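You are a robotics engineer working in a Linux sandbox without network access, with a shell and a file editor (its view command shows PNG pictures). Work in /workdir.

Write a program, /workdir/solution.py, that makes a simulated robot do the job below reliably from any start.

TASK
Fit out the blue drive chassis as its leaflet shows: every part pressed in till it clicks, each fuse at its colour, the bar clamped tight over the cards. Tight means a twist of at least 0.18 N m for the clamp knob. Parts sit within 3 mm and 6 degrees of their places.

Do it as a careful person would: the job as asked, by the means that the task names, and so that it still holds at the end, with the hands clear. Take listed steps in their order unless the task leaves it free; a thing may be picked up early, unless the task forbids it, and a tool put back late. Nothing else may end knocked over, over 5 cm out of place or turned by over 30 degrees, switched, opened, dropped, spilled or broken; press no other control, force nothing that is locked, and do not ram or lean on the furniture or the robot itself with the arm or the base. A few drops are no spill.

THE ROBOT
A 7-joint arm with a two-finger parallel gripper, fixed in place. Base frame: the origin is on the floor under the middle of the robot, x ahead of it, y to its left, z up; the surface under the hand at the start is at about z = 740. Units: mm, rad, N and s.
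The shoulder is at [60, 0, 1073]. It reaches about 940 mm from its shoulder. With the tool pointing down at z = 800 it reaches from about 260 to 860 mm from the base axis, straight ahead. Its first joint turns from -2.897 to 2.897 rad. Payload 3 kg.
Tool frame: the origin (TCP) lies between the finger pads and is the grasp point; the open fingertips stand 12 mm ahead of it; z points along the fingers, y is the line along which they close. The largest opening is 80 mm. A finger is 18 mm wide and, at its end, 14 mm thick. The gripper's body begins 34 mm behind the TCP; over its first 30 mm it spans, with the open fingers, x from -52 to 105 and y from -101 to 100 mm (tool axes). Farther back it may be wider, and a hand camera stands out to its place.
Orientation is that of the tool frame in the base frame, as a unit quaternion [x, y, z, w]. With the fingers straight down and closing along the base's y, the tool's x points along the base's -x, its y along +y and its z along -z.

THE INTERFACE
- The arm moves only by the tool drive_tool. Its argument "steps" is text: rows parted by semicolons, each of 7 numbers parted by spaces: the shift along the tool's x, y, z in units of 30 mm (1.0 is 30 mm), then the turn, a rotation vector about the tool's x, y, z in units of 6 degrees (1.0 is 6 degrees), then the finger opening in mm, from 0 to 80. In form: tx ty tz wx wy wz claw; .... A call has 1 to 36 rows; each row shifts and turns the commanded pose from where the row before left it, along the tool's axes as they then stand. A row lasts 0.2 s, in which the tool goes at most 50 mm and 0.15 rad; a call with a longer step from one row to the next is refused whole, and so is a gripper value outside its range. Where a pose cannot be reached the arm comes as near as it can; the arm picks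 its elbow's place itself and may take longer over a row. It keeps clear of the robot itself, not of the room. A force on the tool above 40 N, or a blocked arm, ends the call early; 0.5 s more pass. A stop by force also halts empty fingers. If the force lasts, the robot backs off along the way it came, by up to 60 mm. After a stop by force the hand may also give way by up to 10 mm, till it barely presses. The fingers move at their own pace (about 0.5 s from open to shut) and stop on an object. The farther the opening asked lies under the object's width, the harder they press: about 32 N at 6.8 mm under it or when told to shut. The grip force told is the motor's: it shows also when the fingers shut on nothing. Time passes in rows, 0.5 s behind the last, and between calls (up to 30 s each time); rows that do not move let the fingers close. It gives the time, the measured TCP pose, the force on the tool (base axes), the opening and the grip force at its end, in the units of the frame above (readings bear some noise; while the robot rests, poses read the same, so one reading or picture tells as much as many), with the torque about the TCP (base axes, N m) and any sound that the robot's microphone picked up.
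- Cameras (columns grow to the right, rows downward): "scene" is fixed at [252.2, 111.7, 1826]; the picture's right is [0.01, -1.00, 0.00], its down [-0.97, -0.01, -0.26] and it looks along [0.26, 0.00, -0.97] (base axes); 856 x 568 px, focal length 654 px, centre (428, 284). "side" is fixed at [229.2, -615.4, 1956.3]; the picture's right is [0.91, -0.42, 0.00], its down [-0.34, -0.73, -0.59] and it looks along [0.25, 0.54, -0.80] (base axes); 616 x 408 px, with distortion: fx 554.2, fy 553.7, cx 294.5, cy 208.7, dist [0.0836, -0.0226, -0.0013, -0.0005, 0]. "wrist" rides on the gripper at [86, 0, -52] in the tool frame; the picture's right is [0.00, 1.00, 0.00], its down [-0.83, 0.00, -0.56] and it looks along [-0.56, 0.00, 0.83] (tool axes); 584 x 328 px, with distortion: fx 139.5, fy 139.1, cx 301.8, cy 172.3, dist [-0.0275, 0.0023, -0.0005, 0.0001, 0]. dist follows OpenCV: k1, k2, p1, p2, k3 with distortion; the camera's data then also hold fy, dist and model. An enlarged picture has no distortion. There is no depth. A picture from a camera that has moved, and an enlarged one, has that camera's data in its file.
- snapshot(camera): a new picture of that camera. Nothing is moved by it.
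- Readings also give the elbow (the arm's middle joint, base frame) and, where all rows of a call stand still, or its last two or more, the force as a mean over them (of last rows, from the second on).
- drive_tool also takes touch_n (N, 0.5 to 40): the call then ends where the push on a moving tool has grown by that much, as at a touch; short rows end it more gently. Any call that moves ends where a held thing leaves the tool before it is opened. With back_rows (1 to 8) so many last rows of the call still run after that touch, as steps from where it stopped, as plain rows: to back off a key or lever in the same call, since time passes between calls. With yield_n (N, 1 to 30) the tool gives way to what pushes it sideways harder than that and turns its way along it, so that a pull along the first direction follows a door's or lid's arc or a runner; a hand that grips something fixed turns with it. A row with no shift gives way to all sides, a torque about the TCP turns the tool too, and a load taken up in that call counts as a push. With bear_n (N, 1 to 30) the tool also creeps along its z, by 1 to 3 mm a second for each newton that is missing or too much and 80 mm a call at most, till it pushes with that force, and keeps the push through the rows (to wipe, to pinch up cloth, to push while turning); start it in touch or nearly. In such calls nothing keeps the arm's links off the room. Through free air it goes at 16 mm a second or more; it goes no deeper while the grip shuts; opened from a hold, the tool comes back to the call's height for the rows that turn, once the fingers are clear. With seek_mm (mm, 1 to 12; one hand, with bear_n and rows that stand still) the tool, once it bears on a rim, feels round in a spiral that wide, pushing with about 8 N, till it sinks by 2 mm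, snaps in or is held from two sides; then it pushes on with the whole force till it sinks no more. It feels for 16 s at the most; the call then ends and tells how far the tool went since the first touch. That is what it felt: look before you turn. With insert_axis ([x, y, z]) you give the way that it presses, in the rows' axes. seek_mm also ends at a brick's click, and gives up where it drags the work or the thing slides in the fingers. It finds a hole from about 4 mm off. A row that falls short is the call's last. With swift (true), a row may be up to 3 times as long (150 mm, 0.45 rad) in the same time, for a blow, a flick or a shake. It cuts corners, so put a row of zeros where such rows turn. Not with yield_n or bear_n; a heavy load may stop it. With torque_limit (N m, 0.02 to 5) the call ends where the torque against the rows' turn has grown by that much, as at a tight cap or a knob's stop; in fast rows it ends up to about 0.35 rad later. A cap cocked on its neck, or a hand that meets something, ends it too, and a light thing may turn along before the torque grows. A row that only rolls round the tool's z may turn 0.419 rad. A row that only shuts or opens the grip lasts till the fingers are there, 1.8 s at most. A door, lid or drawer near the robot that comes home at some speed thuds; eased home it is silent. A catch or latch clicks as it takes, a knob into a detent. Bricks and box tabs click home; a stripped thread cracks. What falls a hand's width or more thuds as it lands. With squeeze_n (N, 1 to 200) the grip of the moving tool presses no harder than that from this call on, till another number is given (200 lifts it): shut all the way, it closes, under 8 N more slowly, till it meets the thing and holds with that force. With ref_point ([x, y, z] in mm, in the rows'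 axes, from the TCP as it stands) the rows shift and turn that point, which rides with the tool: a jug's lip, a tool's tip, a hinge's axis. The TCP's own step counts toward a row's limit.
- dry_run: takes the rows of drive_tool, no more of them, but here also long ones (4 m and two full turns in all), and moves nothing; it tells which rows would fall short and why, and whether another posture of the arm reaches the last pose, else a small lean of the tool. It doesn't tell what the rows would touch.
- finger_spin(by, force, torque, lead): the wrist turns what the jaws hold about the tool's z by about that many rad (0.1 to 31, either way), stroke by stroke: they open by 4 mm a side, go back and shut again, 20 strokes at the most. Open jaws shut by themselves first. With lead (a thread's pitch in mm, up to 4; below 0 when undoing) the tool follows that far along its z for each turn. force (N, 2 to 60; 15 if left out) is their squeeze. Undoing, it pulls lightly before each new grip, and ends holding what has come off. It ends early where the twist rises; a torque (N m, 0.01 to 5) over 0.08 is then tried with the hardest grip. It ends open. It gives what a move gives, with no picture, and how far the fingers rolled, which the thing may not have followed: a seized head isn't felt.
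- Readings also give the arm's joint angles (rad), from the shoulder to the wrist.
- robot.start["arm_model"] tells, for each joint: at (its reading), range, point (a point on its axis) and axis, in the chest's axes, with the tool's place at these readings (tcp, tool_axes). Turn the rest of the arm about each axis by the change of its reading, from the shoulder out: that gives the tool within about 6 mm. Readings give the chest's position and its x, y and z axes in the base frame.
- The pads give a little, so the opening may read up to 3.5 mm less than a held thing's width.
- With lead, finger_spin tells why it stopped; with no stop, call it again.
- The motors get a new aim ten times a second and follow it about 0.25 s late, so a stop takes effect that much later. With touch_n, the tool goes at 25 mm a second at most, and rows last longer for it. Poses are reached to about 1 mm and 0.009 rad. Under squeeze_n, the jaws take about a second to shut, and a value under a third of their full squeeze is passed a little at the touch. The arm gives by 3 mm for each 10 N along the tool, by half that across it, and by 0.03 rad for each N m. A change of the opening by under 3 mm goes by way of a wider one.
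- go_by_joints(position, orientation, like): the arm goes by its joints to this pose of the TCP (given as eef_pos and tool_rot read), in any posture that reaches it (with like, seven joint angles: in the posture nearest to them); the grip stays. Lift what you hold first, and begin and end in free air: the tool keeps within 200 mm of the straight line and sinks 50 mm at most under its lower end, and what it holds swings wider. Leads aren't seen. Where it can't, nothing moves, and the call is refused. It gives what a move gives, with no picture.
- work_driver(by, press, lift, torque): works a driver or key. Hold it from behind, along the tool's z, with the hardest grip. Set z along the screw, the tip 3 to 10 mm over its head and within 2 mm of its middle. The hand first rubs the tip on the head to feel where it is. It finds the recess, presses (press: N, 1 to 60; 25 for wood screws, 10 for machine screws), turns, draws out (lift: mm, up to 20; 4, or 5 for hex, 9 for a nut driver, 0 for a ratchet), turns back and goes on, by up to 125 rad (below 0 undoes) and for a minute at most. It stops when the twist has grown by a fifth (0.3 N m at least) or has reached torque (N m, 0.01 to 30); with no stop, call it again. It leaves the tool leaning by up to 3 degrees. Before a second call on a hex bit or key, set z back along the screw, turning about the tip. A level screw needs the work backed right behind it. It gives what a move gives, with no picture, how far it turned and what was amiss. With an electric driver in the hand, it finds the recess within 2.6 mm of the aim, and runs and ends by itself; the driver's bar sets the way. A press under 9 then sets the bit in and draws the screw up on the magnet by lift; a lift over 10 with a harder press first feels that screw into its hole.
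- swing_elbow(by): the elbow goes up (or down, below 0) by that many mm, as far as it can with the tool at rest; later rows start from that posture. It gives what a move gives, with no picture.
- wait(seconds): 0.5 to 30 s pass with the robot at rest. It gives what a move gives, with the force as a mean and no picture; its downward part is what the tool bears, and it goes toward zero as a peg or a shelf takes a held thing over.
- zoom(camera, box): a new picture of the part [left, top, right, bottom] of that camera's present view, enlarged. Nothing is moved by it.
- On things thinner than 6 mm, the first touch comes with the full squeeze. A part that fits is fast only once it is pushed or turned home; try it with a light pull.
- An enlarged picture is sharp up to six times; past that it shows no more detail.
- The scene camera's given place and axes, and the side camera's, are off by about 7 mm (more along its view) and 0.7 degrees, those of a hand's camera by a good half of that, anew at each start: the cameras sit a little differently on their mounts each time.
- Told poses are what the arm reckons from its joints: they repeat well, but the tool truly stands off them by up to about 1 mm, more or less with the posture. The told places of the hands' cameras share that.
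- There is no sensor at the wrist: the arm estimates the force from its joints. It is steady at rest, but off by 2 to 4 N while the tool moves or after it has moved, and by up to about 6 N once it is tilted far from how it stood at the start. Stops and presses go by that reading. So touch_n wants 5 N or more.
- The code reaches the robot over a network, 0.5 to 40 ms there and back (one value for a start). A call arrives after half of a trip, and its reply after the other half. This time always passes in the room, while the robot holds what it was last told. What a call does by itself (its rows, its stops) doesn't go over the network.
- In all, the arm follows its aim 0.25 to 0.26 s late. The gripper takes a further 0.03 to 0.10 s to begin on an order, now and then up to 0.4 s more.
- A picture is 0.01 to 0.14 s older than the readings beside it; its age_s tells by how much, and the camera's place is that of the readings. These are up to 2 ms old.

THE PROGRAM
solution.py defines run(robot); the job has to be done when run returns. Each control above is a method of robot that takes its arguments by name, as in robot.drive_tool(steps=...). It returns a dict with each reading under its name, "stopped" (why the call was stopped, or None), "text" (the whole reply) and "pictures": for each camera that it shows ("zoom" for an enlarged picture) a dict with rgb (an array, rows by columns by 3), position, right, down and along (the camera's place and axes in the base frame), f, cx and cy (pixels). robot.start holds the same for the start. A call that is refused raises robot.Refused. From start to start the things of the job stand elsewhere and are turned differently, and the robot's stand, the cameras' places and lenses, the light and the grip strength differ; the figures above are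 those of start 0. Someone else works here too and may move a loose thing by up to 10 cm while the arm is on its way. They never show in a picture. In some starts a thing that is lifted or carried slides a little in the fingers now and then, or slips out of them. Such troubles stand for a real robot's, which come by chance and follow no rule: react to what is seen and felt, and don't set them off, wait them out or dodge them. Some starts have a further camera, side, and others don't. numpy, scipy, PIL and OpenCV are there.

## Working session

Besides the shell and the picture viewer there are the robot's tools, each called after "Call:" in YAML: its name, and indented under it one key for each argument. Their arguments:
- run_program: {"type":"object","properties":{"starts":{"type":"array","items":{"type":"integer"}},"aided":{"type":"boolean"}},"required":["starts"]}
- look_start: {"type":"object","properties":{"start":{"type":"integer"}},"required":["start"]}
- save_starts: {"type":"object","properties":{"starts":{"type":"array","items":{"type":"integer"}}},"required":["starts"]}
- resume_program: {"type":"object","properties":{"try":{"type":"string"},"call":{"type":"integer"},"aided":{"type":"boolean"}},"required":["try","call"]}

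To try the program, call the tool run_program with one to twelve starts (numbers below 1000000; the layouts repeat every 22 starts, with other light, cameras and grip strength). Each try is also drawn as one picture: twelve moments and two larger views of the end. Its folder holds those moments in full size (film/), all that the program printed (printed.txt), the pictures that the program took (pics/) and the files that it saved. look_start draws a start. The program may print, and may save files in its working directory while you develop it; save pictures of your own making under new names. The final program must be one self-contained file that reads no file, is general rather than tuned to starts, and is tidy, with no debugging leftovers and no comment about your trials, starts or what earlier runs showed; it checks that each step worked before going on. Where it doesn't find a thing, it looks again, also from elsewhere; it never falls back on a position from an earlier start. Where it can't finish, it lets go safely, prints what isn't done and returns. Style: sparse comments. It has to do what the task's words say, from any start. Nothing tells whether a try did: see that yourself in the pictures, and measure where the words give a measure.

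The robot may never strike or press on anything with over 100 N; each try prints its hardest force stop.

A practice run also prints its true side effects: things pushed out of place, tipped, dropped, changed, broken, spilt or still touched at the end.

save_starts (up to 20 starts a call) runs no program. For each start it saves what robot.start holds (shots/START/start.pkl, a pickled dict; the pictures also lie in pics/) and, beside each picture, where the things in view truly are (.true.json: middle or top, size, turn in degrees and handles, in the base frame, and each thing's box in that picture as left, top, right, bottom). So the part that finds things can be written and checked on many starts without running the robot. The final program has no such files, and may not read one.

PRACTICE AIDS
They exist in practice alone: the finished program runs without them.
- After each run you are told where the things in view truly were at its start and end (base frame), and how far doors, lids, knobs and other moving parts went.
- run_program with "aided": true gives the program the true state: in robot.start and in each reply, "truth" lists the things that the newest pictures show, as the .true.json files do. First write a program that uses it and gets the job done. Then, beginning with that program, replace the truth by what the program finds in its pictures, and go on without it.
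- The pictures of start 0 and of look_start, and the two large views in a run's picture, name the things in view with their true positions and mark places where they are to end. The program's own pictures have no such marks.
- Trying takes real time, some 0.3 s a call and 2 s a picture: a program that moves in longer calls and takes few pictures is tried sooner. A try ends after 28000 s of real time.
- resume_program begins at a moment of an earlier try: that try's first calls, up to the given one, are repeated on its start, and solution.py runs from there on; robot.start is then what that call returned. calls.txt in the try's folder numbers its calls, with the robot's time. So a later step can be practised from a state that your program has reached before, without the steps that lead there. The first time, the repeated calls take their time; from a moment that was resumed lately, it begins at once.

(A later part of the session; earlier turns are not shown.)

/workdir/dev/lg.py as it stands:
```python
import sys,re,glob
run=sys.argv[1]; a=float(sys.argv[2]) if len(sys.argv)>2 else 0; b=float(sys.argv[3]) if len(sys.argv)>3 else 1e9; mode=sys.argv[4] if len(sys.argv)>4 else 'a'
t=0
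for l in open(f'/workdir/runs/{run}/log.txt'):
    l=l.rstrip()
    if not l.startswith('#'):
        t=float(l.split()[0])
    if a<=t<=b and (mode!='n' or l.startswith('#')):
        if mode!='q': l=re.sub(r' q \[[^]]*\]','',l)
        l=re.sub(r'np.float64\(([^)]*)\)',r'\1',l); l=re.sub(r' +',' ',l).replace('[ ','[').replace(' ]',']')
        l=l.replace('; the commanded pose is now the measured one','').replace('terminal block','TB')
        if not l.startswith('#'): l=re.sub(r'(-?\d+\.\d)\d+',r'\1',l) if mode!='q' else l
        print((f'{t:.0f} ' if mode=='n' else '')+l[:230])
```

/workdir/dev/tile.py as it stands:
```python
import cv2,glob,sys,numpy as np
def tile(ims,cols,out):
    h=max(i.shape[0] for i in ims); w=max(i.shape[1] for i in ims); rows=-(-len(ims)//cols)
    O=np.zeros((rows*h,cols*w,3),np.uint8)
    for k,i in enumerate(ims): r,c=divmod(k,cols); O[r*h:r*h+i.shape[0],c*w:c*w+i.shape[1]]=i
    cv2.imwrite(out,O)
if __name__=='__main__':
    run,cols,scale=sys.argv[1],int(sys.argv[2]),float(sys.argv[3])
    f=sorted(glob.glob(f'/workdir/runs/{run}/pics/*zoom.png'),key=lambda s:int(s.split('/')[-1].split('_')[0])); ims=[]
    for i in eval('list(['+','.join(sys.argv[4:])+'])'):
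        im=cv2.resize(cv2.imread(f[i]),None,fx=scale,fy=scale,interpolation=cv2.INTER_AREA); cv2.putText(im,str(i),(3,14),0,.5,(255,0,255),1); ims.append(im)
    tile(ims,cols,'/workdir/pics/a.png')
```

```bash
cd /workdir && grep -n "DONE" runs/015_start10/log.txt | tail -5; n=$(grep -n "DONE bar" runs/015_start10/log.txt | cut -d: -f1); sed -n "$((n-25)),\$p" runs/015_start10/log.txt | cut -c1-420 | sed 's/ \+/ /g'; ls runs/015_start10; head -30 runs/015_start10/calls.txt
```

```text
631:# DONE terminal block 136.21
659:# DONE terminal block 140.66
690:# DONE bar 144.17
719:# DONE knob 146.93
771:# DONE knob 151.73
828.4 [-159.4 11.09 24.24] tilt [ 0.18 -2.13] yaw 97.0 err [ 0.02 -0.14 0.27] F [0.5, 1.9, -0.3] w 32.0 0.0 q [-0.169, 0.59, 0.449, 2.258, -0.707, 0.389, -0.822] 
829.5 [-159.3 11.09 23.94] tilt [ 0.18 -2.13] yaw 97.0 err [ 0.12 -0.14 -0.03] F [0.1, 1.9, -1.2] w 19.5 28.2 q [-0.168, 0.592, 0.447, 2.258, -0.707, 0.389, -0.82] 
831.4 [-159.62 11.86 56.64] tilt [ 0.18 -2.13] yaw 97.0 err [-0.2 0.63 -0.33] F [0.1, 1.3, -1.4] w 19.5 28.1 q [-0.227, 0.51, 0.524, 2.292, -0.63, 0.438, -0.878] 
# in hand 160 bar [-7.98 -0.23 3.55 0.02 -0.92 0.13] merit 0.4 moved 9.91
# deliver 0.01 True [ 41.5 0. 108.4] 0.0 1.0
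840.3 [ 41.85 7.76 143.82] tilt [ 0.86 -0.02] yaw -89.6 err [ 0.14 -0.32 -0.23] F [0.4, 1.8, -2.8] w 19.5 28.1 q [0.197, 0.716, 0.072, 1.508, -0.044, 0.916, 1.841] 
# in hand 161 bar [ 2.62 -0. -0.62 -0.01 -0.09 0.15] merit 0.55 moved 2.79
# chassis [ 0.08 -0.04 0.03 0.01 -0.02 0.03] 0.63
841.2 [ 42.45 5.46 138.92] tilt [1.26 0.22] yaw -89.6 err [0.68 0.04 0.5 ] F [0.6, 1.9, -2.0] w 19.5 27.7 q [0.188, 0.724, 0.075, 1.506, -0.035, 0.913, 1.833] 
841.9 [ 42.35 5.36 138.42] tilt [1.26 0.22] yaw -89.6 err [ 0.99 -0.04 0.31] F [0.2, 1.6, -2.3] w 19.5 28.3 q [0.188, 0.724, 0.075, 1.506, -0.035, 0.911, 1.833] 
842.6 [ 41.55 4.96 138.42] tilt [ 0.86 -0.18] yaw -89.6 err [ 0.54 -0.47 0.31] F [0.9, 1.0, -2.0] w 19.5 28.0 q [0.194, 0.721, 0.07, 1.515, -0.042, 0.904, 1.838] 
843.3 [ 41.56 4.86 138.22] tilt [ 0.86 -0.02] yaw -89.6 err [ 0.4 -0.85 0.11] F [0.7, 1.0, -2.0] w 19.5 27.8 q [0.194, 0.721, 0.072, 1.515, -0.042, 0.904, 1.838] 
844.0 [ 41.45 5.46 138.52] tilt [ 1.34 -0.19] yaw -89.9 err [ 0.17 -0.59 0.29] F [0.8, 0.9, -2.5] w 19.5 28.3 q [0.19, 0.719, 0.073, 1.518, -0.035, 0.899, 1.838] 
844.7 [ 41.85 5.66 138.22] tilt [ 1.26 -0.1 ] yaw -89.9 err [ 0.38 -0.36 0.05] F [0.9, 1.7, -2.2] w 19.5 27.8 q [0.192, 0.721, 0.073, 1.517, -0.035, 0.901, 1.838] 
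845.4 [ 41.85 5.66 138.22] tilt [ 1.26 -0.1 ] yaw -89.9 err [ 0.43 -0.22 -0.06] F [0.8, 1.6, -2.4] w 19.5 28.4 q [0.192, 0.719, 0.073, 1.517, -0.035, 0.901, 1.838] 
846.1 [ 41.95 5.56 138.32] tilt [0.94 0.22] yaw -89.4 err [ 0.58 -0.18 -0.08] F [1.1, 1.8, -2.5] w 19.5 27.9 q [0.192, 0.724, 0.073, 1.506, -0.038, 0.915, 1.833] 
847.5 [ 42.76 5.87 132.52] tilt [0.86 0.14] yaw -89.4 err [ 1.38 0.13 17.12] F [1.6, 2.0, 0.1] w 19.5 27.6 q [0.197, 0.735, 0.068, 1.504, -0.04, 0.902, 1.834] stopped in row 4: the force on the tool changed by as much as was asked; the commanded pose now lies on the row's line, as far along as the tool got
848.7 [ 42.36 5.47 132.42] tilt [0.86 0.14] yaw -89.5 err [ 0.98 -0.27 17.02] F [0.6, 1.5, 0.2] w 19.5 27.9 q [0.199, 0.733, 0.065, 1.506, -0.038, 0.902, 1.833] stopped in row 3: the force on the tool changed by as much as was asked; the commanded pose now lies on the row's line, as far along as the tool got
850.0 [ 42.56 5.77 132.42] tilt [ 0.86 -0.18] yaw -89.4 err [ 1.18 0.03 17.02] F [-0.4, 1.3, 0.9] w 19.5 27.9 q [0.201, 0.731, 0.063, 1.511, -0.037, 0.894, 1.834] stopped in row 4: the force on the tool changed by as much as was asked; the commanded pose now lies on the row's line, as far along as the tool got
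# pushed to 17.02 False
855.6 [ 41.47 3.08 111.22] tilt [ 1.67 -0.18] yaw -89.5 err [ 0.09 -2.65 -21.2 ] F [0.6, 0.4, -1.6] w 19.5 28.3 q [0.195, 0.757, 0.063, 1.525, -0.023, 0.848, 1.819] the tool went since the first touch: [-0.9, -2.5, -21.1] stopped in row 2: it sank and bears again, or is held from two sides; the commanded pose is now the measured one
# sought to -4.25 False
856.5 [ 41.37 3.08 111.12] tilt [ 1.67 -0.18] yaw -89.5 err [-0.1 -0. -0.1] F [0.4, 0.8, -2.4] w 22.4 0.1 q [0.195, 0.757, 0.063, 1.525, -0.023, 0.848, 1.819] 
857.6 [ 41.06 3.17 125.52] tilt [ 1.67 -0.34] yaw -89.4 err [-0.36 0.09 -0.39] F [1.1, -0.3, -2.0] w 22.4 0.2 q [0.195, 0.733, 0.063, 1.529, -0.019, 0.869, 1.817] 
# seated 162 [ 0.04 -0.04 0.32 0. -0.26 0.42] 140 0.79
# DONE bar 144.17
# plan knob [-22.69 261.59 10.86] cost 0.0 home True tilt 0.16 opening 39.6 [-0. -0. -4.]
860.5 [ 41.35 3.45 145.12] tilt [ 1.67 -0.18] yaw -89.4 err [-0.07 0.37 -0.81] F [1.8, 1.3, -2.1] w 22.4 0.0 q [0.197, 0.703, 0.061, 1.525, -0.017, 0.904, 1.817] 
867.2 [-22.04 261.55 45.6 ] tilt [ 0.13 -0.11] yaw 86.2 err [ 0.65 -0.03 -0.32] F [1.2, 0.8, -1.9] w 39.6 0.0 q [0.291, 1.145, 0.51, 1.119, -0.553, 1.007, -0.667] 
# sight 163 knob [-0.12 1.15 0.05 -0.07 -0.03 -0.14] 82 0.92
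868.1 [-22.64 262.26 31.8 ] tilt [ 0.21 -0.03] yaw 86.2 err [ 0.45 -0.4 -0.17] F [0.3, 0.3, -0.2] w 39.6 0.1 q [0.3, 1.169, 0.501, 1.105, -0.557, 0.993, -0.665] 
869.4 [-22.53 262.28 12. ] tilt [ 0.13 -0.11] yaw 86.2 err [ 0.56 -0.38 -0.91] F [0.4, 1.3, -3.3] w 39.6 0.0 q [0.311, 1.21, 0.489, 1.079, -0.56, 0.974, -0.668] 
870.5 [-22.53 262.28 11.9 ] tilt [ 0.13 -0.11] yaw 86.2 err [ 0.56 -0.38 -1.01] F [0.5, 1.3, -2.9] w 26.7 27.5 q [0.311, 1.21, 0.489, 1.079, -0.56, 0.974, -0.668] 
872.0 [-22.54 261.97 28.5 ] tilt [ 0.13 -0.11] yaw 86.2 err [ 0.55 -0.7 -0.41] F [0.5, -0.1, -2.9] w 26.7 28.0 q [0.283, 1.185, 0.531, 1.1, -0.593, 0.997, -0.653] 
# in hand 164 knob [-1.54 -0.66 0.21 0.22 0.2 -0. ] merit 0.71 moved 1.71
# deliver 2.78 True [ 41.5 112.2 125.3] 0.0 0.32
878.7 [ 41.21 114.46 131.21] tilt [-0.22 -0.4 ] yaw -71.9 err [-0.33 0.26 -0.29] F [1.1, 0.4, -1.0] w 26.7 28.2 q [0.326, 0.853, 0.099, 1.3, -0.098, 0.99, 1.702] 
# in hand 165 knob [ 0.44 -0.24 -0.21 -0.25 -0.28 -0. ] merit 0.7 moved 0.61
# chassis [ 0.05 0.33 0.09 -0.02 -0.02 0. ] 0.62
879.6 [ 41.12 114.57 126.81] tilt [-0.22 -0.4 ] yaw -71.9 err [-0.79 0.34 0.44] F [0.7, 0.8, -0.9] w 26.7 28.5 q [0.326, 0.86, 0.098, 1.299, -0.098, 0.983, 1.702] 
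880.3 [ 41.12 114.57 126.91] tilt [-0.22 -0.4 ] yaw -71.9 err [-1.21 0.52 0.81] F [0.7, 0.5, -1.0] w 26.7 27.9 q [0.326, 0.86, 0.098, 1.299, -0.098, 0.983, 1.702] 
881.0 [ 41.42 114.07 126.11] tilt [-0.05 0.04] yaw -72.4 err [-1.33 0.19 0.34] F [-4.8, -0.5, -0.7] w 26.4 27.7 q [0.325, 0.864, 0.099, 1.292, -0.093, 0.991, 1.705] 
881.8 [ 41.42 114.07 126.11] tilt [-0.21 0.02] yaw -72.3 err [-1.63 0.09 0.18] F [-5.7, 0.1, -0.8] w 26.4 28.2 q [0.325, 0.864, 0.099, 1.292, -0.094, 0.991, 1.703] 
882.5 [ 41.42 114.07 126.11] tilt [-0.21 0.02] yaw -72.3 err [-1.92 -0.03 0.03] F [-5.5, -0.2, -1.1] w 26.4 28.9 q [0.325, 0.866, 0.099, 1.292, -0.094, 0.991, 1.703] 
883.1 [ 41.42 114.07 126.11] tilt [-0.21 0.02] yaw -72.3 err [-2.22 -0.15 -0.12] F [-5.9, -0.5, -3.9] w 26.4 28.1 q [0.325, 0.866, 0.099, 1.292, -0.094, 0.991, 1.703] 
883.9 [ 41.52 114.07 126.11] tilt [-0.21 0.02] yaw -72.3 err [-2.42 -0.27 -0.27] F [-7.5, -1.7, -2.0] w 26.4 27.8 q [0.325, 0.866, 0.099, 1.292, -0.094, 0.991, 1.703] 
884.5 [ 41.52 114.07 126.11] tilt [-0.05 0.04] yaw -72.3 err [-2.65 -0.39 -0.42] F [-11.3, -3.3, 0.8] w 26.4 27.5 q [0.325, 0.866, 0.099, 1.29, -0.093, 0.993, 1.703] 
885.3 [ 41.52 114.07 126.11] tilt [-0.21 0.02] yaw -72.3 err [-2.65 -0.39 3.58] F [-10.8, -2.8, 5.0] w 26.4 27.9 q [0.325, 0.867, 0.099, 1.288, -0.093, 0.995, 1.703] 
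# pushed to 5.58 False
944.2 [ 41.52 113.67 123.51] tilt [0.19 0.31] yaw -82.7 err [-2.65 -0.79 0.98] F [1.2, 1.3, -0.6] w 41.6 0.2 q [0.508, 0.876, -0.162, 1.286, 0.155, 0.998, 1.763] fingers rolled: 15.882 strokes: 6
1004.0 [ 41.62 113.37 121.61] tilt [0.69 0.01] yaw -83.1 err [ 0.1 -0.3 -1.9] F [0.2, -0.2, -0.1] w 41.6 0.0 q [0.538, 0.876, -0.204, 1.299, 0.202, 0.983, 1.744] fingers rolled: 15.708 strokes: 6
1046.8 [ 41.32 113.47 120.71] tilt [ 0.94 -0.06] yaw 74.9 err [-0.3 0.1 -0.9] F [0.6, 0.5, -2.6] w 41.9 0.1 q [0.201, 0.885, 0.271, 1.299, -0.236, 0.983, -0.801] fingers rolled: 6.353 strokes: 5 stopped: the twist at the wrist rose to the torque asked for
1047.9 [ 41.01 113.65 145.81] tilt [ 0.94 -0.06] yaw 74.9 err [-0.31 0.18 0.1 ] F [0.5, -0.1, -2.7] w 41.9 0.0 q [0.197, 0.848, 0.276, 1.299, -0.227, 1.021, -0.805] 
# seated 166 [-0.07 -0.02 -0.1 0.01 -0.06 0.06] 82 0.88
# DONE knob 146.93
# plan knob [ 78.54 219.48 11.14] cost 15.88 home False tilt 34.93 opening 39.6 [-5.97 4.33 1.04]
1049.3 [ 41. 113.53 168.91] tilt [ 0.94 -0.06] yaw 74.9 err [-0.32 0.06 -0.28] F [0.2, 1.5, -2.8] w 41.9 0.1 q [0.194, 0.817, 0.283, 1.292, -0.22, 1.058, -0.808] 
1054.6 [ 71.91 221.77 49.31] tilt [-12.14 -32.34] yaw 159.6 err [ 0.27 -0.29 0.13] F [-0.1, 0.9, -2.7] w 39.9 0.1 q [0.48, 1.157, 0.127, 1.07, -0.939, 0.726, -1.609] 
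# sight 167 knob [-0.23 0.27 -0.07 -0.14 -0.2 0.18] 72 0.91
1055.4 [ 71.61 222.58 35.11] tilt [-12.52 -32.65] yaw 159.7 err [0.27 0.34 0.02] F [0.8, 0.8, -1.3] w 39.9 0.0 q [0.49, 1.194, 0.117, 1.04, -0.946, 0.723, -1.597] 
1056.7 [ 71.72 222.4 18.41] tilt [-12.52 -32.65] yaw 159.7 err [0.39 0.17 0.32] F [1.2, -0.8, -0.9] w 39.9 0.0 q [0.496, 1.236, 0.11, 1.004, -0.946, 0.714, -1.593] 
1057.8 [ 71.72 222.3 18.31] tilt [-12.25 -33.07] yaw 159.6 err [0.39 0.07 0.22] F [1.5, -0.6, -1.4] w 27.7 27.7 q [0.496, 1.232, 0.105, 1.012, -0.953, 0.703, -1.581] 
1059.3 [ 71.51 222.49 34.01] tilt [-12.25 -33.07] yaw 159.6 err [ 0.18 0.26 -0.08] F [1.9, 0.6, -0.8] w 27.7 27.6 q [0.492, 1.192, 0.11, 1.047, -0.949, 0.709, -1.585] 
# in hand 168 knob [-1.94 -0.47 0.04 0.32 -0.25 0.23] merit 0.58 moved 2.15
# deliver 10.03 False [-240. -160. 17.] 0.0 35.34
1067.4 [-234.73 -159.62 151.46] tilt [ 4.07 35.46] yaw -6.3 err [-0.23 0.5 1.05] F [0.2, 1.3, -2.0] w 27.7 28.4 q [-0.002, 0.248, 0.005, 2.218, 0.07, 1.297, 0.073] 
1069.3 [-234.68 -159.62 30.66] tilt [ 3.99 35.44] yaw -6.0 err [-0.18 0.5 0.25] F [1.3, 1.2, -1.7] w 27.7 27.8 q [0.0, 0.52, 0.009, 2.197, 0.075, 1.045, 0.056] 
# in hand 169 knob [ 0.77 -0.31 -0.55 0.15 -0.25 0.1 ] merit 0.71 moved 1.04
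1070.2 [-233.98 -160.11 21.66] tilt [ 4.32 35.68] yaw -5.9 err [ 0.19 -0.28 0.13] F [0.1, 2.2, -1.5] w 27.7 27.6 q [-0.005, 0.545, 0.01, 2.187, 0.08, 1.037, 0.047] 
1070.9 [-234.08 -159.71 18.46] tilt [ 4.32 35.68] yaw -5.9 err [0.09 0.12 0.74] F [0.7, 1.8, -1.7] w 27.7 27.9 q [-0.005, 0.552, 0.01, 2.183, 0.08, 1.03, 0.047] 
# set down 0.74
1071.8 [-234.08 -159.7 18.26] tilt [ 4.32 35.68] yaw -5.9 err [0.09 0.12 0.54] F [0.4, 1.6, -1.8] w 38.6 0.2 q [-0.005, 0.553, 0.01, 2.183, 0.08, 1.03, 0.047] 
1073.1 [-234.29 -159.92 40.76] tilt [ 4.32 35.68] yaw -5.9 err [-0.09 0.12 0.91] F [0.9, 2.1, -2.2] w 38.6 0.0 q [-0.005, 0.497, 0.009, 2.201, 0.079, 1.068, 0.051] 
1075.3 [-146.25 -158.73 188.1 ] tilt [ 0.16 -0.03] yaw -0.3 err [0.02 0.13 0.17] F [0.4, -0.2, -0.9] w 79.9 0.0 q [0.021, 0.08, 0.01, 2.377, 0.0, 0.684, 0.035] 
1077.0 [-260.22 -96.65 151.4 ] tilt [0.16 0.09] yaw -0.3 err [ 0.75 0.08 -0.18] F [0.9, 1.2, -1.7] w 79.9 0.1 q [0.105, -0.103, 0.094, 2.74, 0.023, 0.504, 0.185] 
1079.0 [-228.35 -222.81 151.81] tilt [0.24 0.14] yaw 29.9 err [-0.76 0.51 0.23] F [-0.3, 1.3, -1.9] w 79.9 0.0 q [-0.01, -0.033, -0.106, 2.653, 0.002, 0.525, -0.641] 
# confirm knob [-239.95 -159.86 10.97] 0.87
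# found knob [-241.08 -159.67 10.88] up [ 0. -0. 1.] yaw -149.51 merit 0.87
# plan knob [-241.08 -159.67 10.88] cost 0.01 home True tilt 0.12 opening 39.6 [ 0. -0. -4.]
1086.1 [-241.99 -159.34 45.76] tilt [-0.05 0.32] yaw 174.2 err [-0.91 0.34 -0.17] F [1.5, 1.0, -1.2] w 39.9 0.0 q [-0.169, 0.279, 0.157, 2.67, -0.218, 0.206, -2.845] 
# sight 173 knob [ 0.77 -0.16 0.01 -0.05 0.06 0.05] 82 0.96
1086.8 [-241.48 -159.33 31.66] tilt [-0.05 0.32] yaw 174.2 err [ 0.34 0.59 -0.28] F [0.6, 0.9, -1.9] w 39.9 0.1 q [-0.145, 0.328, 0.126, 2.656, -0.25, 0.171, -2.819] 
1088.1 [-241.77 -159.61 13.06] tilt [-0.05 0.32] yaw 174.2 err [0.05 0.3 0.18] F [0.2, 2.1, -1.0] w 39.9 0.0 q [-0.112, 0.394, 0.086, 2.637, -0.281, 0.122, -2.794] 
1089.2 [-241.77 -159.61 13.06] tilt [-0.05 0.32] yaw 174.2 err [0.05 0.3 0.18] F [0.6, 2.2, -1.1] w 28.1 27.8 q [-0.112, 0.394, 0.086, 2.637, -0.281, 0.122, -2.794] 
1090.7 [-242.08 -160.02 28.06] tilt [-0.05 0.32] yaw 174.2 err [-0.26 -0.11 -0.82] F [-0.1, 0.8, -1.6] w 28.1 28.2 q [-0.145, 0.34, 0.122, 2.653, -0.265, 0.161, -2.81] 
# in hand 174 knob [ 0.17 -0.83 -0.63 -0.18 0.19 -0. ] merit 0.77 moved 1.1
# deliver 1.98 True [ 41.5 -112.2 125.3] 0.0 0.45
1099.0 [ 34.51 -114.66 147.02] tilt [-0.44 0.28] yaw -64.5 err [ 0.79 -1.11 -1.58] F [-0.4, -0.1, -1.5] w 28.1 28.2 q [0.236, 0.635, -0.175, 1.646, 0.124, 0.88, 1.143] 
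1100.6 [ 43.31 -113.03 132.52] tilt [-0.42 0.31] yaw -72.3 err [ 0.98 -0.94 0.67] F [-0.4, -0.2, 1.9] w 27.7 28.2 q [0.25, 0.686, -0.192, 1.604, 0.15, 0.873, 1.265] 
# in hand 175 knob [-0.01 -0.08 -0.64 0.5 2.8 -0.02] merit 0.68 moved 1.42
# chassis [ 0.07 0.25 -0.01 0. 0. 0. ] 0.71
1101.5 [ 43.71 -113.33 132.42] tilt [-2.75 -1.54] yaw -72.0 err [ 1.2 -1.49 6.23] F [-1.7, -1.7, 9.8] w 27.7 28.2 q [0.281, 0.681, -0.216, 1.627, 0.113, 0.829, 1.295] 
1102.2 [ 44.31 -113.93 130.92] tilt [-2.82 -1.63] yaw -72.0 err [ 2.38 -2.75 7.59] F [-1.3, -3.6, 12.7] w 27.1 27.6 q [0.279, 0.682, -0.216, 1.627, 0.113, 0.826, 1.295] 
1103.0 [ 42.41 -111.53 124.92] tilt [-2.91 -1.56] yaw -72.0 err [ 1.5 -1.47 4.18] F [0.1, -2.4, 9.5] w 27.4 27.4 q [0.284, 0.688, -0.216, 1.635, 0.112, 0.812, 1.299] 
1103.7 [ 42.31 -111.43 124.92] tilt [-2.91 -1.56] yaw -72.0 err [ 1.38 -1.18 3.41] F [2.4, -1.7, 7.6] w 27.1 27.5 q [0.284, 0.686, -0.216, 1.637, 0.113, 0.812, 1.299] 
1104.4 [ 42.31 -111.43 124.92] tilt [-2.91 -1.57] yaw -71.9 err [ 1.29 -0.92 2.65] F [1.7, -0.5, 6.1] w 27.1 28.4 q [0.283, 0.688, -0.216, 1.635, 0.113, 0.813, 1.297] 
1105.1 [ 42.31 -111.43 124.92] tilt [-2.91 -1.57] yaw -71.9 err [ 1.21 -0.67 1.88] F [1.6, -0.6, 6.1] w 27.1 28.1 q [0.283, 0.688, -0.216, 1.635, 0.113, 0.813, 1.297] 
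1105.8 [ 42.21 -111.43 124.92] tilt [-2.84 -1.47] yaw -71.9 err [ 1.02 -0.41 1.11] F [2.2, -0.3, 4.4] w 27.1 28.2 q [0.283, 0.686, -0.215, 1.635, 0.113, 0.813, 1.297] 
1106.5 [ 42.31 -111.53 124.92] tilt [-2.93 -1.4 ] yaw -71.9 err [ 0.96 -0.25 0.35] F [0.7, 0.2, 3.1] w 27.1 28.0 q [0.283, 0.688, -0.215, 1.632, 0.113, 0.819, 1.297] 
1107.2 [ 42.31 -111.53 124.92] tilt [-2.84 -1.47] yaw -71.9 err [ 0.96 -0.25 4.35] F [-1.7, 0.9, 9.9] w 27.1 27.7 q [0.283, 0.688, -0.215, 1.634, 0.113, 0.815, 1.295] 
# pushed to 6.35 False
1167.2 [ 41.61 -110.43 123.72] tilt [-3.04 -0.56] yaw -112.9 err [0.26 0.85 3.15] F [1.8, -0.5, -0.9] w 42.6 0.1 q [0.412, 0.721, -0.368, 1.618, 0.25, 0.852, 1.934] fingers rolled: 16.406 strokes: 6
1228.1 [ 41.71 -110.63 123.32] tilt [-2.75 -0.37] yaw -112.8 err [ 0.1 -0.2 -0.4] F [1.5, 1.5, -0.6] w 41.6 0.1 q [0.412, 0.723, -0.37, 1.614, 0.257, 0.855, 1.927] fingers rolled: 15.708 strokes: 6
1272.1 [ 41.91 -109.73 122.72] tilt [-3.09 -0.56] yaw 79.8 err [ 0.2 0.9 -0.6] F [1.9, 0.4, -1.7] w 41.2 0.0 q [-0.098, 0.702, 0.237, 1.614, -0.276, 0.855, -1.126] fingers rolled: 7.034 strokes: 5 stopped: the twist at the wrist rose to the torque asked for
1273.3 [ 41.5 -109.55 147.12] tilt [-3.09 -0.57] yaw 80.0 err [-0.41 0.18 -0.6 ] F [1.8, 0.2, -1.7] w 41.2 0.1 q [-0.103, 0.661, 0.246, 1.613, -0.264, 0.895, -1.134] 
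# seated 176 [-0.12 -0.05 -0.05 0.02 0.02 0. ] 82 0.74
# DONE knob 151.73
1277.0 [-169.69 0.58 259.62] tilt [-0.18 -0.14] yaw 0.1 err [ 0.31 0.58 -0.38] F [1.7, 1.9, -2.3] w 41.2 0.0 q [0.106, -0.028, 0.244, 2.297, 0.003, 0.871, 0.347] 
calls.txt
film
film.png
log.txt
pics
printed.txt
solution.py
state.pkl
1 3.7 s drive_tool
2 3.7 s zoom
3 7.4 s drive_tool
4 7.4 s zoom
5 11.7 s drive_tool
6 11.7 s zoom
7 13.9 s drive_tool
8 13.9 s zoom
9 16.1 s drive_tool
10 16.1 s zoom
11 19.9 s drive_tool
12 19.9 s zoom
13 23.1 s drive_tool
14 23.1 s zoom
15 25.2 s drive_tool
16 25.2 s zoom
17 27.3 s drive_tool
18 27.3 s zoom
19 29.4 s drive_tool
20 29.4 s zoom
21 30.3 s swing_elbow
22 32.2 s drive_tool
23 32.2 s zoom
24 33.4 s swing_elbow
25 34.7 s drive_tool
26 34.7 s zoom
27 36.2 s drive_tool
28 36.2 s zoom
29 37.8 s drive_tool
30 37.8 s zoom
```

```bash
cd /workdir && cat dev/t_stock.out; grep -h "pressed\|pushed to\|sought" runs/01[45]*/log.txt | awk '{printf "%s %s %s %s | ", $2,$3,$4,$5} END {print ""}'; cat dev/t_plan.py; cat dev/edit.py; cat dev/off.py
```

```text
0 t51 miss [] bad [] ex 15 merits 76 75 71 68 67 90 93 83 116 114 118 115 96 71 93 66 71
1 t46 miss [] bad [] ex 12 merits 79 78 76 73 67 86 81 112 114 114 116 100 80 95 75 92 70
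2 t44 miss [] bad [] ex 12 merits 79 75 73 70 68 75 92 112 108 112 111 80 96 74 84 88 97
3 t45 miss [] bad [] ex 14 merits 83 85 85 87 81 84 94 82 121 116 124 117 66 98 95 84 82
4 t49 miss [] bad [] ex 12 merits 74 74 72 70 72 83 95 116 90 66 116 98 81 69 72 92 97
pushed to 2.34 False | sought to -0.71 True | pushed to 1.15 False | sought to -0.23 True | pushed to 1.62 False | sought to -0.75 True | pushed to 1.57 False | sought to -0.39 True | pushed to 0.02 True | pushed to 1.43 True | pushed to 1.04 True | pushed to 1.01 True | pushed to 2.88 False | sought to -0.62 True | pushed to 0.65 False | sought to 0.14 True | pushed to 5.99 False | pressed -0.49 True  | pushed to 5.91 False | pressed -0.31 True  | pushed to 7.18 False | pressed -0.27 True  | pushed to 2.65 False | sought to -1.95 True | pushed to 3.36 False | sought to -1.47 True | pushed to 1.58 False | sought to -0.64 True | pushed to 0.92 True | pushed to 1.16 False | sought to -0.71 True | pushed to -1.33 False | pressed 0.59 True  | pushed to -1.67 False | pressed -1.21 False  | pressed -1.23 False  | pressed -0.93 False  | pushed to 0.27 False | sought to -3.2 True | pushed to 1.99 False | sought to -0.77 True | pushed to 2.67 False | sought to -1.25 True | pushed to 7.01 False | pressed -0.63 True  | pushed to 6.86 False | pressed -0.58 True  | pushed to 7.34 False | pressed -0.73 True  | pushed to 6.8 False | pressed -0.38 True  | pushed to 17.02 False | sought to -4.25 False | pushed to 5.58 False | pushed to 6.35 False | pushed to 3.14 False | sought to -2.18 True | pushed to 3.1 False | sought to -3.29 True | pushed to 19.98 False | sought to -3.15 False | pressed 8.67 False  | pressed 8.19 False  | pressed 7.03 False  | pushed to 2.42 False | sought to -1.95 True | pushed to 3.84 False | sought to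 -3.37 True | pushed to 0.3 True | pushed to 0.63 False | sought to -3.2 False | pressed 5.78 False  | pressed 5.6 False  | pressed 5.71 False  | pushed to -3.75 False | pressed -1.31 False  | pressed -1.22 False  | pressed -1.53 False  | pushed to 0.17 True | pushed to 0.58 True | pushed to 1.9 False | sought to -0.43 True | pushed to 6.34 False | sought to 0.95 False | pressed -0.25 True  | pushed to 6.97 False | pressed -0.68 True  | pushed to 6.61 False | pressed 4.71 True  | pushed to 8.46 False | pushed to 8.37 False | pushed to 7.99 False | pressed -0.4 True  | pushed to 7.79 False | pressed -0.75 True  | pushed to 3.14 False | pushed to 2.46 False | sought to -0.21 True | pushed to 1.35 False | sought to -0.25 True | pushed to 2.54 False | sought to -1.34 True | pushed to 2.83 False | sought to -1.12 True | pushed to 1.6 True | pushed to 0.41 False | sought to -0.85 True | pushed to 1.0 False | sought to -6.1 False | pressed -4.84 False  | pressed -7.71 False  | pressed -10.78 False  | pushed to 1.54 False | sought to 2.14 False | pushed to 1.47 False | sought to 2.39 False | pushed to 7.51 False | sought to 2.0 False | pushed to 8.14 False | sought to 1.78 False | pressed -0.25 True  | pushed to 0.12 False | sought to -1.9 False | pressed -0.21 True  | pushed to 2.84 False | sought to -0.13 True | pushed to 3.08 False | sought to 0.01 True | pushed to 7.95 False | pressed 0.95 True  | pushed to 7.14 False | pressed -0.07 True  | pushed to 7.81 False | pressed 0.19 True  | pushed to 7.38 False | pressed 0.33 True  | pushed to 1.01 False | pushed to 6.57 False | pushed to 7.03 False | pushed to 3.7 False | sought to 0.38 True | pushed to 2.84 False | sought to -0.88 True | pushed to 20.21 False | sought to 11.49 False | pushed to 32.59 False | sought to 28.85 False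 | pushed to 29.88 False | sought to 28.73 False | pushed to 25.97 False | sought to 26.27 False | pushed to 26.19 False | sought to 28.67 False | pushed to 24.39 False | sought to 16.08 False | pushed to 19.79 False | sought to -4.75 False | pressed -4.96 False  | pressed -7.93 False  | pressed -10.27 False  | pushed to 31.7 False | sought to 25.48 False | pushed to 28.64 False | sought to 26.63 False | pushed to 29.94 False | sought to 29.22 False | pushed to 29.47 False | sought to 29.61 False | pushed to 28.31 False | sought to 29.45 False | pushed to 28.0 False | sought to 30.51 False | pushed to 31.72 False | sought to 26.5 False | pushed to 26.94 False | sought to 27.57 False | pushed to 30.3 False | sought to 29.01 False | pushed to 28.75 False | sought to 29.99 False | pushed to 28.07 False | sought to 28.82 False | pushed to 27.28 False | sought to 28.6 False | pushed to 27.94 False | sought to 29.39 False | pushed to 29.62 False | sought to 32.13 False | pushed to 30.92 False | sought to 30.6 False | pushed to 30.25 False | sought to 30.43 False | pushed to 29.54 False | sought to 30.82 False | pushed to 28.11 False | sought to 31.95 False | pushed to 28.26 False | sought to 30.27 False | pushed to 29.97 False | sought to 30.05 False | pushed to 30.17 False | sought to 30.77 False | pushed to 30.03 False | sought to 30.64 False | pushed to 53.48 False | sought to 46.7 False | pushed to 59.14 False | sought to 46.28 False | pushed to 59.12 False | sought to 46.37 False | pushed to 62.02 False | sought to 45.22 False | pushed to 54.37 False | sought to 45.32 False | pushed to 52.81 False | sought to 41.28 False | pushed to 43.93 False | sought to 43.04 False | pushed to 41.79 False | sought to 39.04 False | pushed to 25.76 False | sought to 25.94 False | pushed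 to 24.2 False | sought to 18.54 False | pushed to 26.96 False | sought to 17.04 False | pushed to 27.06 False | sought to 25.99 False | pushed to 2.16 False | sought to 2.71 False | pushed to -0.14 False | pressed -5.58 False  | pressed -8.15 False  | pressed -11.11 False  | pushed to 1.12 True | pushed to 6.33 False | sought to 6.73 False | pushed to 3.11 False | sought to -0.02 True | pushed to 7.14 False | pressed -0.38 True  | pushed to 6.58 False | pressed 7.14 False  | pressed -0.78 True  | pushed to 6.82 False | pressed -0.45 True  | pushed to 6.66 False | pressed 7.54 False  | pressed 7.68 False  | pressed -0.25 True  | pushed to 16.65 False | sought to 0.36 False | pushed to 5.48 False | pushed to 6.0 False | 
from t_stock import *
K={k.name:k for k in SMALL_PARTS+CARDS+[BAR]}
SH={'chassis':CHASSIS,'wall':WALL,'leaflet':LEAFLET,'other leaflet':LEAFLET,'tray':TRAY,'rack':RACK,'rests':RESTS}
def load(s):
    st=pickle.load(open(run_dir(s,'01[123]')+'/state.pkl','rb')); c=cell_of(s,st); D=pickle.load(open(f'scene{s}.pkl','rb')); sc=c.scene
    sc.fixtures={k:(SH[k],T) for k,T in D['fix'].items()}; sc.parts=[Part(K[n],T,m) for n,T,m in D['parts']]
    cl=D['clutter'].copy(); cl[cl==55]=0
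    sc.clutter=cv2.resize(cl,Ground.SIZE[::-1],interpolation=cv2.INTER_NEAREST); return c
def desc(p,part):
    g=p.grasp; ax='XY'[int(abs(g[1,1])>.7)]
    return f"[{p.cost:.1f} {ax} t{steepness(p.pick):.0f} o{p.opening:.0f}->{'home' if p.home else 'up%.0f@%.0f,%.0f'%(lean(p.place),*p.place[:2,3])} t{steepness(p.place@g):.0f}]"
def one(s):
    c=load(s); sc=c.scene; pl=Planner(c); out=[]; t=time.time()
    for kind,seat in SEATS:
        line=[]
        for step in range(4):
            P=[p for p in sc.parts if p.kind is kind and not p.fitted]
            if not P: break
            plans=[]
            for p in sorted(P,key=lambda p:lean(p.T)):
                x=pl.plan(p,seat)
                if x: plans.append((x,p))
                if x and x.cost<3: break
            if not plans or min(x[0].cost for x in plans)>26:
                plans+=[x for x in [(pl.plan(p,seat,(-45,-30,-20,-10,10,20,30)),p) for p in P] if x[0]]; line.append('turn')
            if not plans: line.append(f'NONE {[(p.middle.round(),p.T[2,:3]) for p in P]}'); sc.parts.remove(P[0]); sc.parts.append(Part(kind,seat,fitted=True)); break
            plan,part=min(plans,key=lambda x:x[0].cost); line.append(desc(plan,part)+(f"{part.middle.round()}{part.T[2,:3]}" if plan.cost>8 and not step else ''))
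            part.T=plan.place
            if plan.home: part.fitted=True; break
            up=np.eye(3)[abs(part.T[2,:3]).argmax()]; lev=swing(part.T[:3,:3]@up*np.sign(part.T[2,:3]@up),Z)
            part.T=shift(*part.middle)@spin(lev)@shift(*-part.middle)@part.T
        if len(line)>1 or (line and (not plans or plan.cost>4)) or s==VERB: out.append(f"   {kind.name}: {' '.join(line)}")
    return f"{s} t{time.time()-t:.0f}\n"+'\n'.join(out)
VERB=0
if __name__=='__main__':
    for r in Pool(2).imap(one,eval(sys.argv[1])): print(re.sub(r'(?<=\S) +',' ',r),flush=True)
def sub(f,a,b,n=1):
    f='/workdir/src/'+f; s=open(f).read(); assert s.count(a)>=1,(f,a); assert n!=1 or s.count(a)==1,(f,a,s.count(a)); open(f,'w').write(s.replace(a,b))
import sol, json, glob, pickle, cv2, numpy as np, time
from sol import *
from tile import tile
def run_dir(start, prefix=''):
    return sorted(glob.glob(f'/workdir/runs/{prefix}*_start{start}'))[-1]
def load_run(d):
    st=pickle.load(open(d+'/state.pkl','rb')); P=[]
    for k,(f,(told,T,tool,w)) in enumerate(zip(sorted(glob.glob(d+'/pics/*zoom.png'),key=lambda s:int(s.split('/')[-1].split('_')[0])),st['shots'])):
        j=json.load(open(f[:-3]+'json')); j['rgb']=cv2.imread(f)[...,::-1]; p=Picture(j)
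        p.T=inv(st['frame'])@p.told@st['lens']; p.tool=p.T@inv(st['mount']@st['lens']); p.number=k
        p.hand=finger_shape(round(w)).placed(p.tool)+PALM.placed(p.tool)[:1]; P.append(p)
    return st,P
def draw(p,items,k=1.5,others=(),crop=None):
    im=cv2.resize(p.rgb[...,::-1],None,fx=k,fy=k,interpolation=cv2.INTER_CUBIC); im=(255*(im/255.)**.8).astype(np.uint8)
    for shape,T in items:
        _,u,_=visible_edges(shape,T,p,others)
        for q in u: cv2.circle(im,tuple(np.round((q+.5)*k-.5).astype(int)),1,(255,0,255),-1)
    if crop is not None:
        c=(p.project(crop[0])*k).astype(int); r=crop[1]; im=cv2.copyMakeBorder(im,r,r,r,r,0)
        c=np.clip(c,0,np.array(im.shape[1::-1])-2*r); im=im[c[1]:c[1]+2*r,c[0]:c[0]+2*r].copy()
    return im
def tw(T): return untwist(T)*(1,1,1,57.3,57.3,57.3)

def truth_of(st):
    out=[]
    for t in st['truth']:
        out.append((t['name'],apply(inv(st['frame']),t['centre']),t['yaw']-heading(st['frame'][:3,0]),t['tilt']))
    return out
def crop(p,point,r=110,k=1.):
    im=cv2.resize(p.rgb[...,::-1],None,fx=k,fy=k,interpolation=cv2.INTER_CUBIC); im=(255*(im/255.)**.8).astype(np.uint8)
    c=(p.project(point)*k).astype(int); im=cv2.copyMakeBorder(im,r,r,r,r,0); c=np.clip(c,0,np.array(im.shape[1::-1])-2*r)
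    return im[c[1]:c[1]+2*r,c[0]:c[0]+2*r].copy()
```

```bash
cd /workdir && n=$(grep -n "pushed to -1.67" runs/015_start10/log.txt | cut -d: -f1); sed -n "$((n-18)),$((n+22))p" runs/015_start10/log.txt | sed 's/ q \[[^]]*\]//; s/ \+/ /g' | cut -c1-260; echo; n=$(grep -n "pushed to -3.75" runs/015_start2/log.txt | cut -d: -f1); sed -n "$((n-14)),$((n+10))p" runs/015_start2/log.txt | sed 's/ q \[[^]]*\]//; s/ \+/ /g' | cut -c1-260
```

```text
408.7 [-111.19 -310.17 54.69] tilt [-1.05 4.57] yaw 178.7 err [ 0.43 -0.36 -0.22] F [1.7, 0.8, -2.9] w 21.1 0.0 
410.2 [-111.38 -310.06 34.79] tilt [-1.05 4.57] yaw 178.7 err [0.25 0.21 0.08] F [1.2, -0.5, -1.4] w 21.1 0.0 
411.3 [-111.18 -310.16 34.89] tilt [-0.59 4.8 ] yaw 178.8 err [0.45 0.11 0.18] F [0.0, 1.4, -1.9] w 8.2 28.0 
412.8 [-111.19 -310.97 56.39] tilt [-0.71 4.8 ] yaw 178.8 err [ 0.44 -0.71 -0.32] F [0.2, -0.6, -0.7] w 8.2 28.1 
# in hand 79 green fuse [ -3.55 -0.07 6.88 0.06 -28.81 -0.03] merit 0.29 moved 20.36
# deliver 8.17 True [-56.5 98. 45.4] 0.0 23.89
417.8 [-54.84 98.09 66.75] tilt [ 0.14 -23.93] yaw 179.8 err [0.15 0.15 0.22] F [0.6, -0.7, -0.4] w 8.2 27.9 
# in hand 80 green fuse [ 0.33 -0. -0.25 -0.01 0.54 -0. ] merit 0.41 moved 0.7
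# chassis [-0.29 0.26 0.09 0.04 -0.06 0.07] 0.76
418.7 [-56.43 98.19 61.85] tilt [ -0.16 -23.57] yaw -179.9 err [-0.78 0.11 0.58] F [1.0, -0.3, -0.2] w 8.2 27.7 
419.4 [-55.33 98.3 61.45] tilt [ -0.18 -23.68] yaw 179.9 err [-0.09 0.21 0.53] F [0.5, -0.3, -0.7] w 8.2 28.3 
420.1 [-55.43 98.2 61.45] tilt [ -0.18 -23.57] yaw 179.9 err [0.11 0.18 0.64] F [0.4, -0.1, -1.0] w 8.2 28.4 
420.8 [-55.43 98.2 61.45] tilt [ -0.18 -23.57] yaw 179.9 err [0.3 0.19 0.75] F [0.6, 0.0, -0.8] w 8.2 28.1 
421.5 [-55.93 97.79 60.85] tilt [ -0.16 -23.57] yaw -179.9 err [-0.01 -0.19 0.26] F [0.1, 0.5, -1.6] w 8.2 27.5 
422.2 [-55.83 97.69 60.95] tilt [ -0.18 -23.57] yaw 179.9 err [-0.02 -0.53 0.11] F [0.4, 0.5, -1.5] w 8.2 27.8 
422.9 [-55.83 97.69 60.95] tilt [ -0.18 -23.57] yaw 179.9 err [-0.07 -0.82 -0.08] F [0.5, 0.1, -1.6] w 8.2 28.3 
423.7 [-56.44 98.69 61.75] tilt [ -0.18 -23.57] yaw 179.9 err [-0.72 -0.11 0.52] F [0.2, 0.2, -1.2] w 8.2 28.0 
425.0 [-54.13 98.71 47.56] tilt [ -0.09 -23.93] yaw 179.8 err [ 1.59 -0.1 2.33] F [4.1, 2.2, 3.4] w 8.2 28.0 
# pushed to -1.67 False
426.5 [-53.83 98.61 47.66] tilt [ -0.09 -23.93] yaw 179.8 err [ 1.89 -0.19 2.43] F [0.7, 1.9, -0.2] w 11.6 0.0 
427.8 [-56.04 98.79 64.35] tilt [ 0.03 -23.21] yaw 179.8 err [-0.32 -0.02 0.24] F [1.2, 2.3, -1.2] w 11.6 0.0 
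428.9 [-56.24 98.68 83.95] tilt [ -0.11 -23.21] yaw 179.7 err [-0.53 -0.13 -0.16] F [1.0, 1.0, -1.5] w 11.6 0.0 
435.9 [-55.44 98.89 69.65] tilt [0.16 0.09] yaw -0.0 err [ 1.06 0.89 -0.25] F [0.0, -0.4, -1.5] w 0.0 19.7 
436.6 [-56.34 98.39 69.85] tilt [0.16 0.09] yaw -0.0 err [ 0.43 0.61 -0.11] F [-0.2, -0.2, -1.5] w 0.0 19.7 
437.9 [-55.53 98.7 56.25] tilt [ 0.16 -0.02] yaw -0.0 err [1.23 0.92 3.29] F [-1.8, -0.6, 5.7] w 0.0 19.7 
# pressed -1.21 False
439.0 [-56.54 98.28 73.15] tilt [0.05 0.09] yaw -0.0 err [0.23 0.51 0.19] F [-0.3, 1.6, -0.1] w 0.0 19.6 
440.1 [-56.24 98.19 70.15] tilt [0.16 0.09] yaw -0.0 err [0.26 0.19 0.25] F [0.4, 0.9, -0.6] w 0.0 19.7 
441.6 [-55.23 99. 56.25] tilt [ 0.16 -0.14] yaw -0.0 err [1.18 0.93 6.27] F [-3.9, -0.2, 10.1] w 0.0 19.7 
# pressed -1.23 False
442.7 [-55.94 98.49 70.45] tilt [0.16 0.09] yaw -0.0 err [0.47 0.42 0.47] F [0.5, 1.9, -1.6] w 0.0 19.6 
443.8 [-55.84 98.59 70.45] tilt [0.16 0.09] yaw -0.0 err [0.66 0.59 0.55] F [0.6, 2.2, -1.2] w 0.0 19.6 
444.5 [-55.84 98.59 70.35] tilt [0.16 0.09] yaw -0.0 err [0.83 0.73 0.59] F [0.6, 2.4, -1.2] w 0.0 19.9 
445.2 [-56.84 98.09 69.25] tilt [0.16 0.09] yaw -0.0 err [ 0.22 0.59 -0.24] F [1.2, 1.6, -0.3] w 0.0 19.7 
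446.7 [-56.13 98.5 56.05] tilt [ 0.28 -0.37] yaw -0.0 err [0.93 1. 9.57] F [-5.3, -0.6, 17.5] w 0.0 19.5 
# pressed -0.93 False
447.8 [-57.44 97.39 66.75] tilt [0.16 0.09] yaw -0.0 err [-0.37 -0.11 0.26] F [-0.6, 1.7, -1.6] w 0.0 19.9 
448.7 [-56.84 97.67 86.65] tilt [0.16 0.09] yaw -0.0 err [0.22 0.17 0.16] F [-0.2, 1.0, -1.8] w 0.0 19.8 
450.4 [ 38.3 99.6 210.6] tilt [0.05 0.2 ] yaw -0.0 err [-0.09 -0.19 0.61] F [0.3, 0.5, -1.2] w 79.9 0.1 
452.2 [-76.17 161.78 173.6 ] tilt [0.05 0.2 ] yaw -0.0 err [ 0.14 -0.14 -0.03] F [0.4, -0.3, -1.3] w 79.9 0.2 
454.1 [-42.6 36.02 174.01] tilt [0.13 0.12] yaw 29.7 err [0.32 0.69 0.38] F [0.3, 0.7, 0.0] w 79.9 0.2 

# in hand 221 green fuse [ 0.5 -0.03 -0.96 0.03 -15.42 -0.02] merit 0.23 moved 8.68
# deliver 36.52 False [-229.25 -190. 14.4 ] 90.0 25.28
1123.9 [-232.18 -190.75 40.41] tilt [ 0.02 25.33] yaw 0.4 err [-0.09 -0.54 -0.62] F [0.2, 0.7, 1.3] w 8.6 21.0 
# in hand 222 green fuse [ 0.52 -0.03 -0.99 0.04 -15.44 -0.02] merit 0.25 moved 8.66
# deliver 36.52 False [-229.25 -190. 14.4 ] 90.0 25.28
1126.4 [-232.18 -190.25 40.71] tilt [ 0.02 25.33] yaw 0.4 err [-0.09 -0.04 -0.32] F [0.3, 0.2, 1.3] w 8.6 21.5 
# in hand 223 green fuse [ -7.76 0.16 14.1 -0.01 -44.1 -0.01] merit 0.27 moved 38.25
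# deliver 3.21 True [-56.5 98. 45.4] 0.0 20.4
1131.5 [-78.36 97.47 70.66] tilt [ -0.15 -20.13] yaw 0.1 err [-0.05 -0.2 0.58] F [-0.7, 0.2, -0.8] w 8.6 21.5 
# in hand 224 green fuse [-0.07 -0.04 2.76 0.03 0.22 -0.02] merit 0.39 moved 2.88
# chassis [-0.38 0.03 0.23 0.03 -0.05 0.02] 0.8
1133.9 [-79.86 97.47 67.47] tilt [ -0.18 -20.83] yaw -0.0 err [-0.05 -0.21 -0.37] F [-0.5, 0.3, -1.2] w 8.6 21.3 
1134.6 [-80.06 97.87 67.57] tilt [ -0.18 -20.83] yaw -0.0 err [-0.2 0.04 -0.45] F [-0.8, 0.5, -1.5] w 8.6 20.9 
1135.9 [-79.7 98.06 52.27] tilt [ -0.29 -20.83] yaw -0.0 err [0.16 0.23 0.25] F [-0.5, 0.1, -0.4] w 8.6 21.3 
# pushed to -3.75 False
1136.8 [-79.8 98.06 52.27] tilt [ -0.29 -20.83] yaw -0.0 err [0.06 0.23 0.25] F [-0.6, 0.6, -0.4] w 12.6 0.1 
1137.9 [-79.97 97.57 64.67] tilt [ -0.29 -20.83] yaw -0.0 err [-0.11 -0.32 0.23] F [1.0, -1.1, -0.6] w 12.6 0.0 
1138.7 [-80.02 98.18 84.87] tilt [ -0.27 -20.83] yaw 0.1 err [-0.16 0.29 0.43] F [0.4, -0.8, 0.8] w 12.6 0.1 
1140.6 [-56.46 97.91 70.51] tilt [ 0.2 -0.08] yaw 0.2 err [ 0.04 -0.09 0.61] F [1.1, -0.3, 0.5] w 0.0 14.5 
1141.9 [-56.29 98. 56.31] tilt [ 0.2 -0.19] yaw 0.2 err [0.19 0.03 3.19] F [-0.1, -2.5, 6.7] w 0.0 14.6 
# pressed -1.31 False
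1143.0 [-56.45 97.81 72.91] tilt [ 0.2 -0.19] yaw 0.2 err [ 0.04 -0.16 -0.21] F [0.3, 0.4, 1.1] w 0.0 14.8 
1144.1 [-56.26 97.71 69.41] tilt [ 0.2 -0.08] yaw 0.2 err [ 0.24 -0.29 -0.49] F [-0.7, 0.7, 1.4] w 0.0 13.8 
1145.6 [-55.19 98.1 56. ] tilt [ 0.2 -0.19] yaw 0.2 err [1.22 0.2 6.28] F [-2.1, -1.7, 10.2] w 0.0 14.3 
# pressed -1.22 False
```

```bash
cd /workdir && python3 dev/tile.py 015_start10 2 1.3 "79,80,81,82,83,84" && python3 dev/lg.py 015_start10 440 520 n | head -20
```

```text
442 # pressed -1.23 False
447 # pressed -0.93 False
454 # confirm green fuse [-55.29 98.78 33.02] -0.03
454 # examine [-55.29 98.78 33.02] [('green fuse', 0.13, 0.12)] [81, 82, 83]
467 # spots green [[-82, 114, 24], [-82, 132, 21], [-82, 57, 24], [-82, 87, 24], [-82, 15, 24], [-82, 33, 23]]
467 # examine [-82.29 113.78 23.66] [('green fuse', -0.02, 0.06), ('TB', -0.13, 0.29)] [81, 82, 83]
467 # examine [-82.29 131.78 20.5] [('green fuse', -0.1, 0.19), ('TB', -0.09, 0.35)] [81, 82, 83]
473 # examine [-82.29 56.78 23.88] [('green fuse', 0.2, 0.11), ('TB', 0.2, 0.32)] [81, 82, 88]
483 # examine [-86.86 66.47 25.19] [('green fuse', -0.12, 0.01), ('TB', 0.01, 0.03)] [83, 89, 82, 88, 90]
483 # examine [-82.29 86.78 23.82] [('green fuse', -0.09, 0.15), ('TB', -0.15, 0.35)] [81, 83, 82]
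483 # examine [-82.29 14.78 23.77] [('green fuse', -0.02, 0.08), ('TB', 0.06, 0.04)] [88, 82, 90]
483 # examine [-82.29 32.78 22.86] [('green fuse', -0.03, 0.17), ('TB', 0.17, 0.2)] [81, 88, 82]
515 # spots green [[-222, -358, 25], [-171, -265, 31], [-138, -433, 14], [-243, -157, 24], [132, -142, 32], [123, -157, 30]]
```

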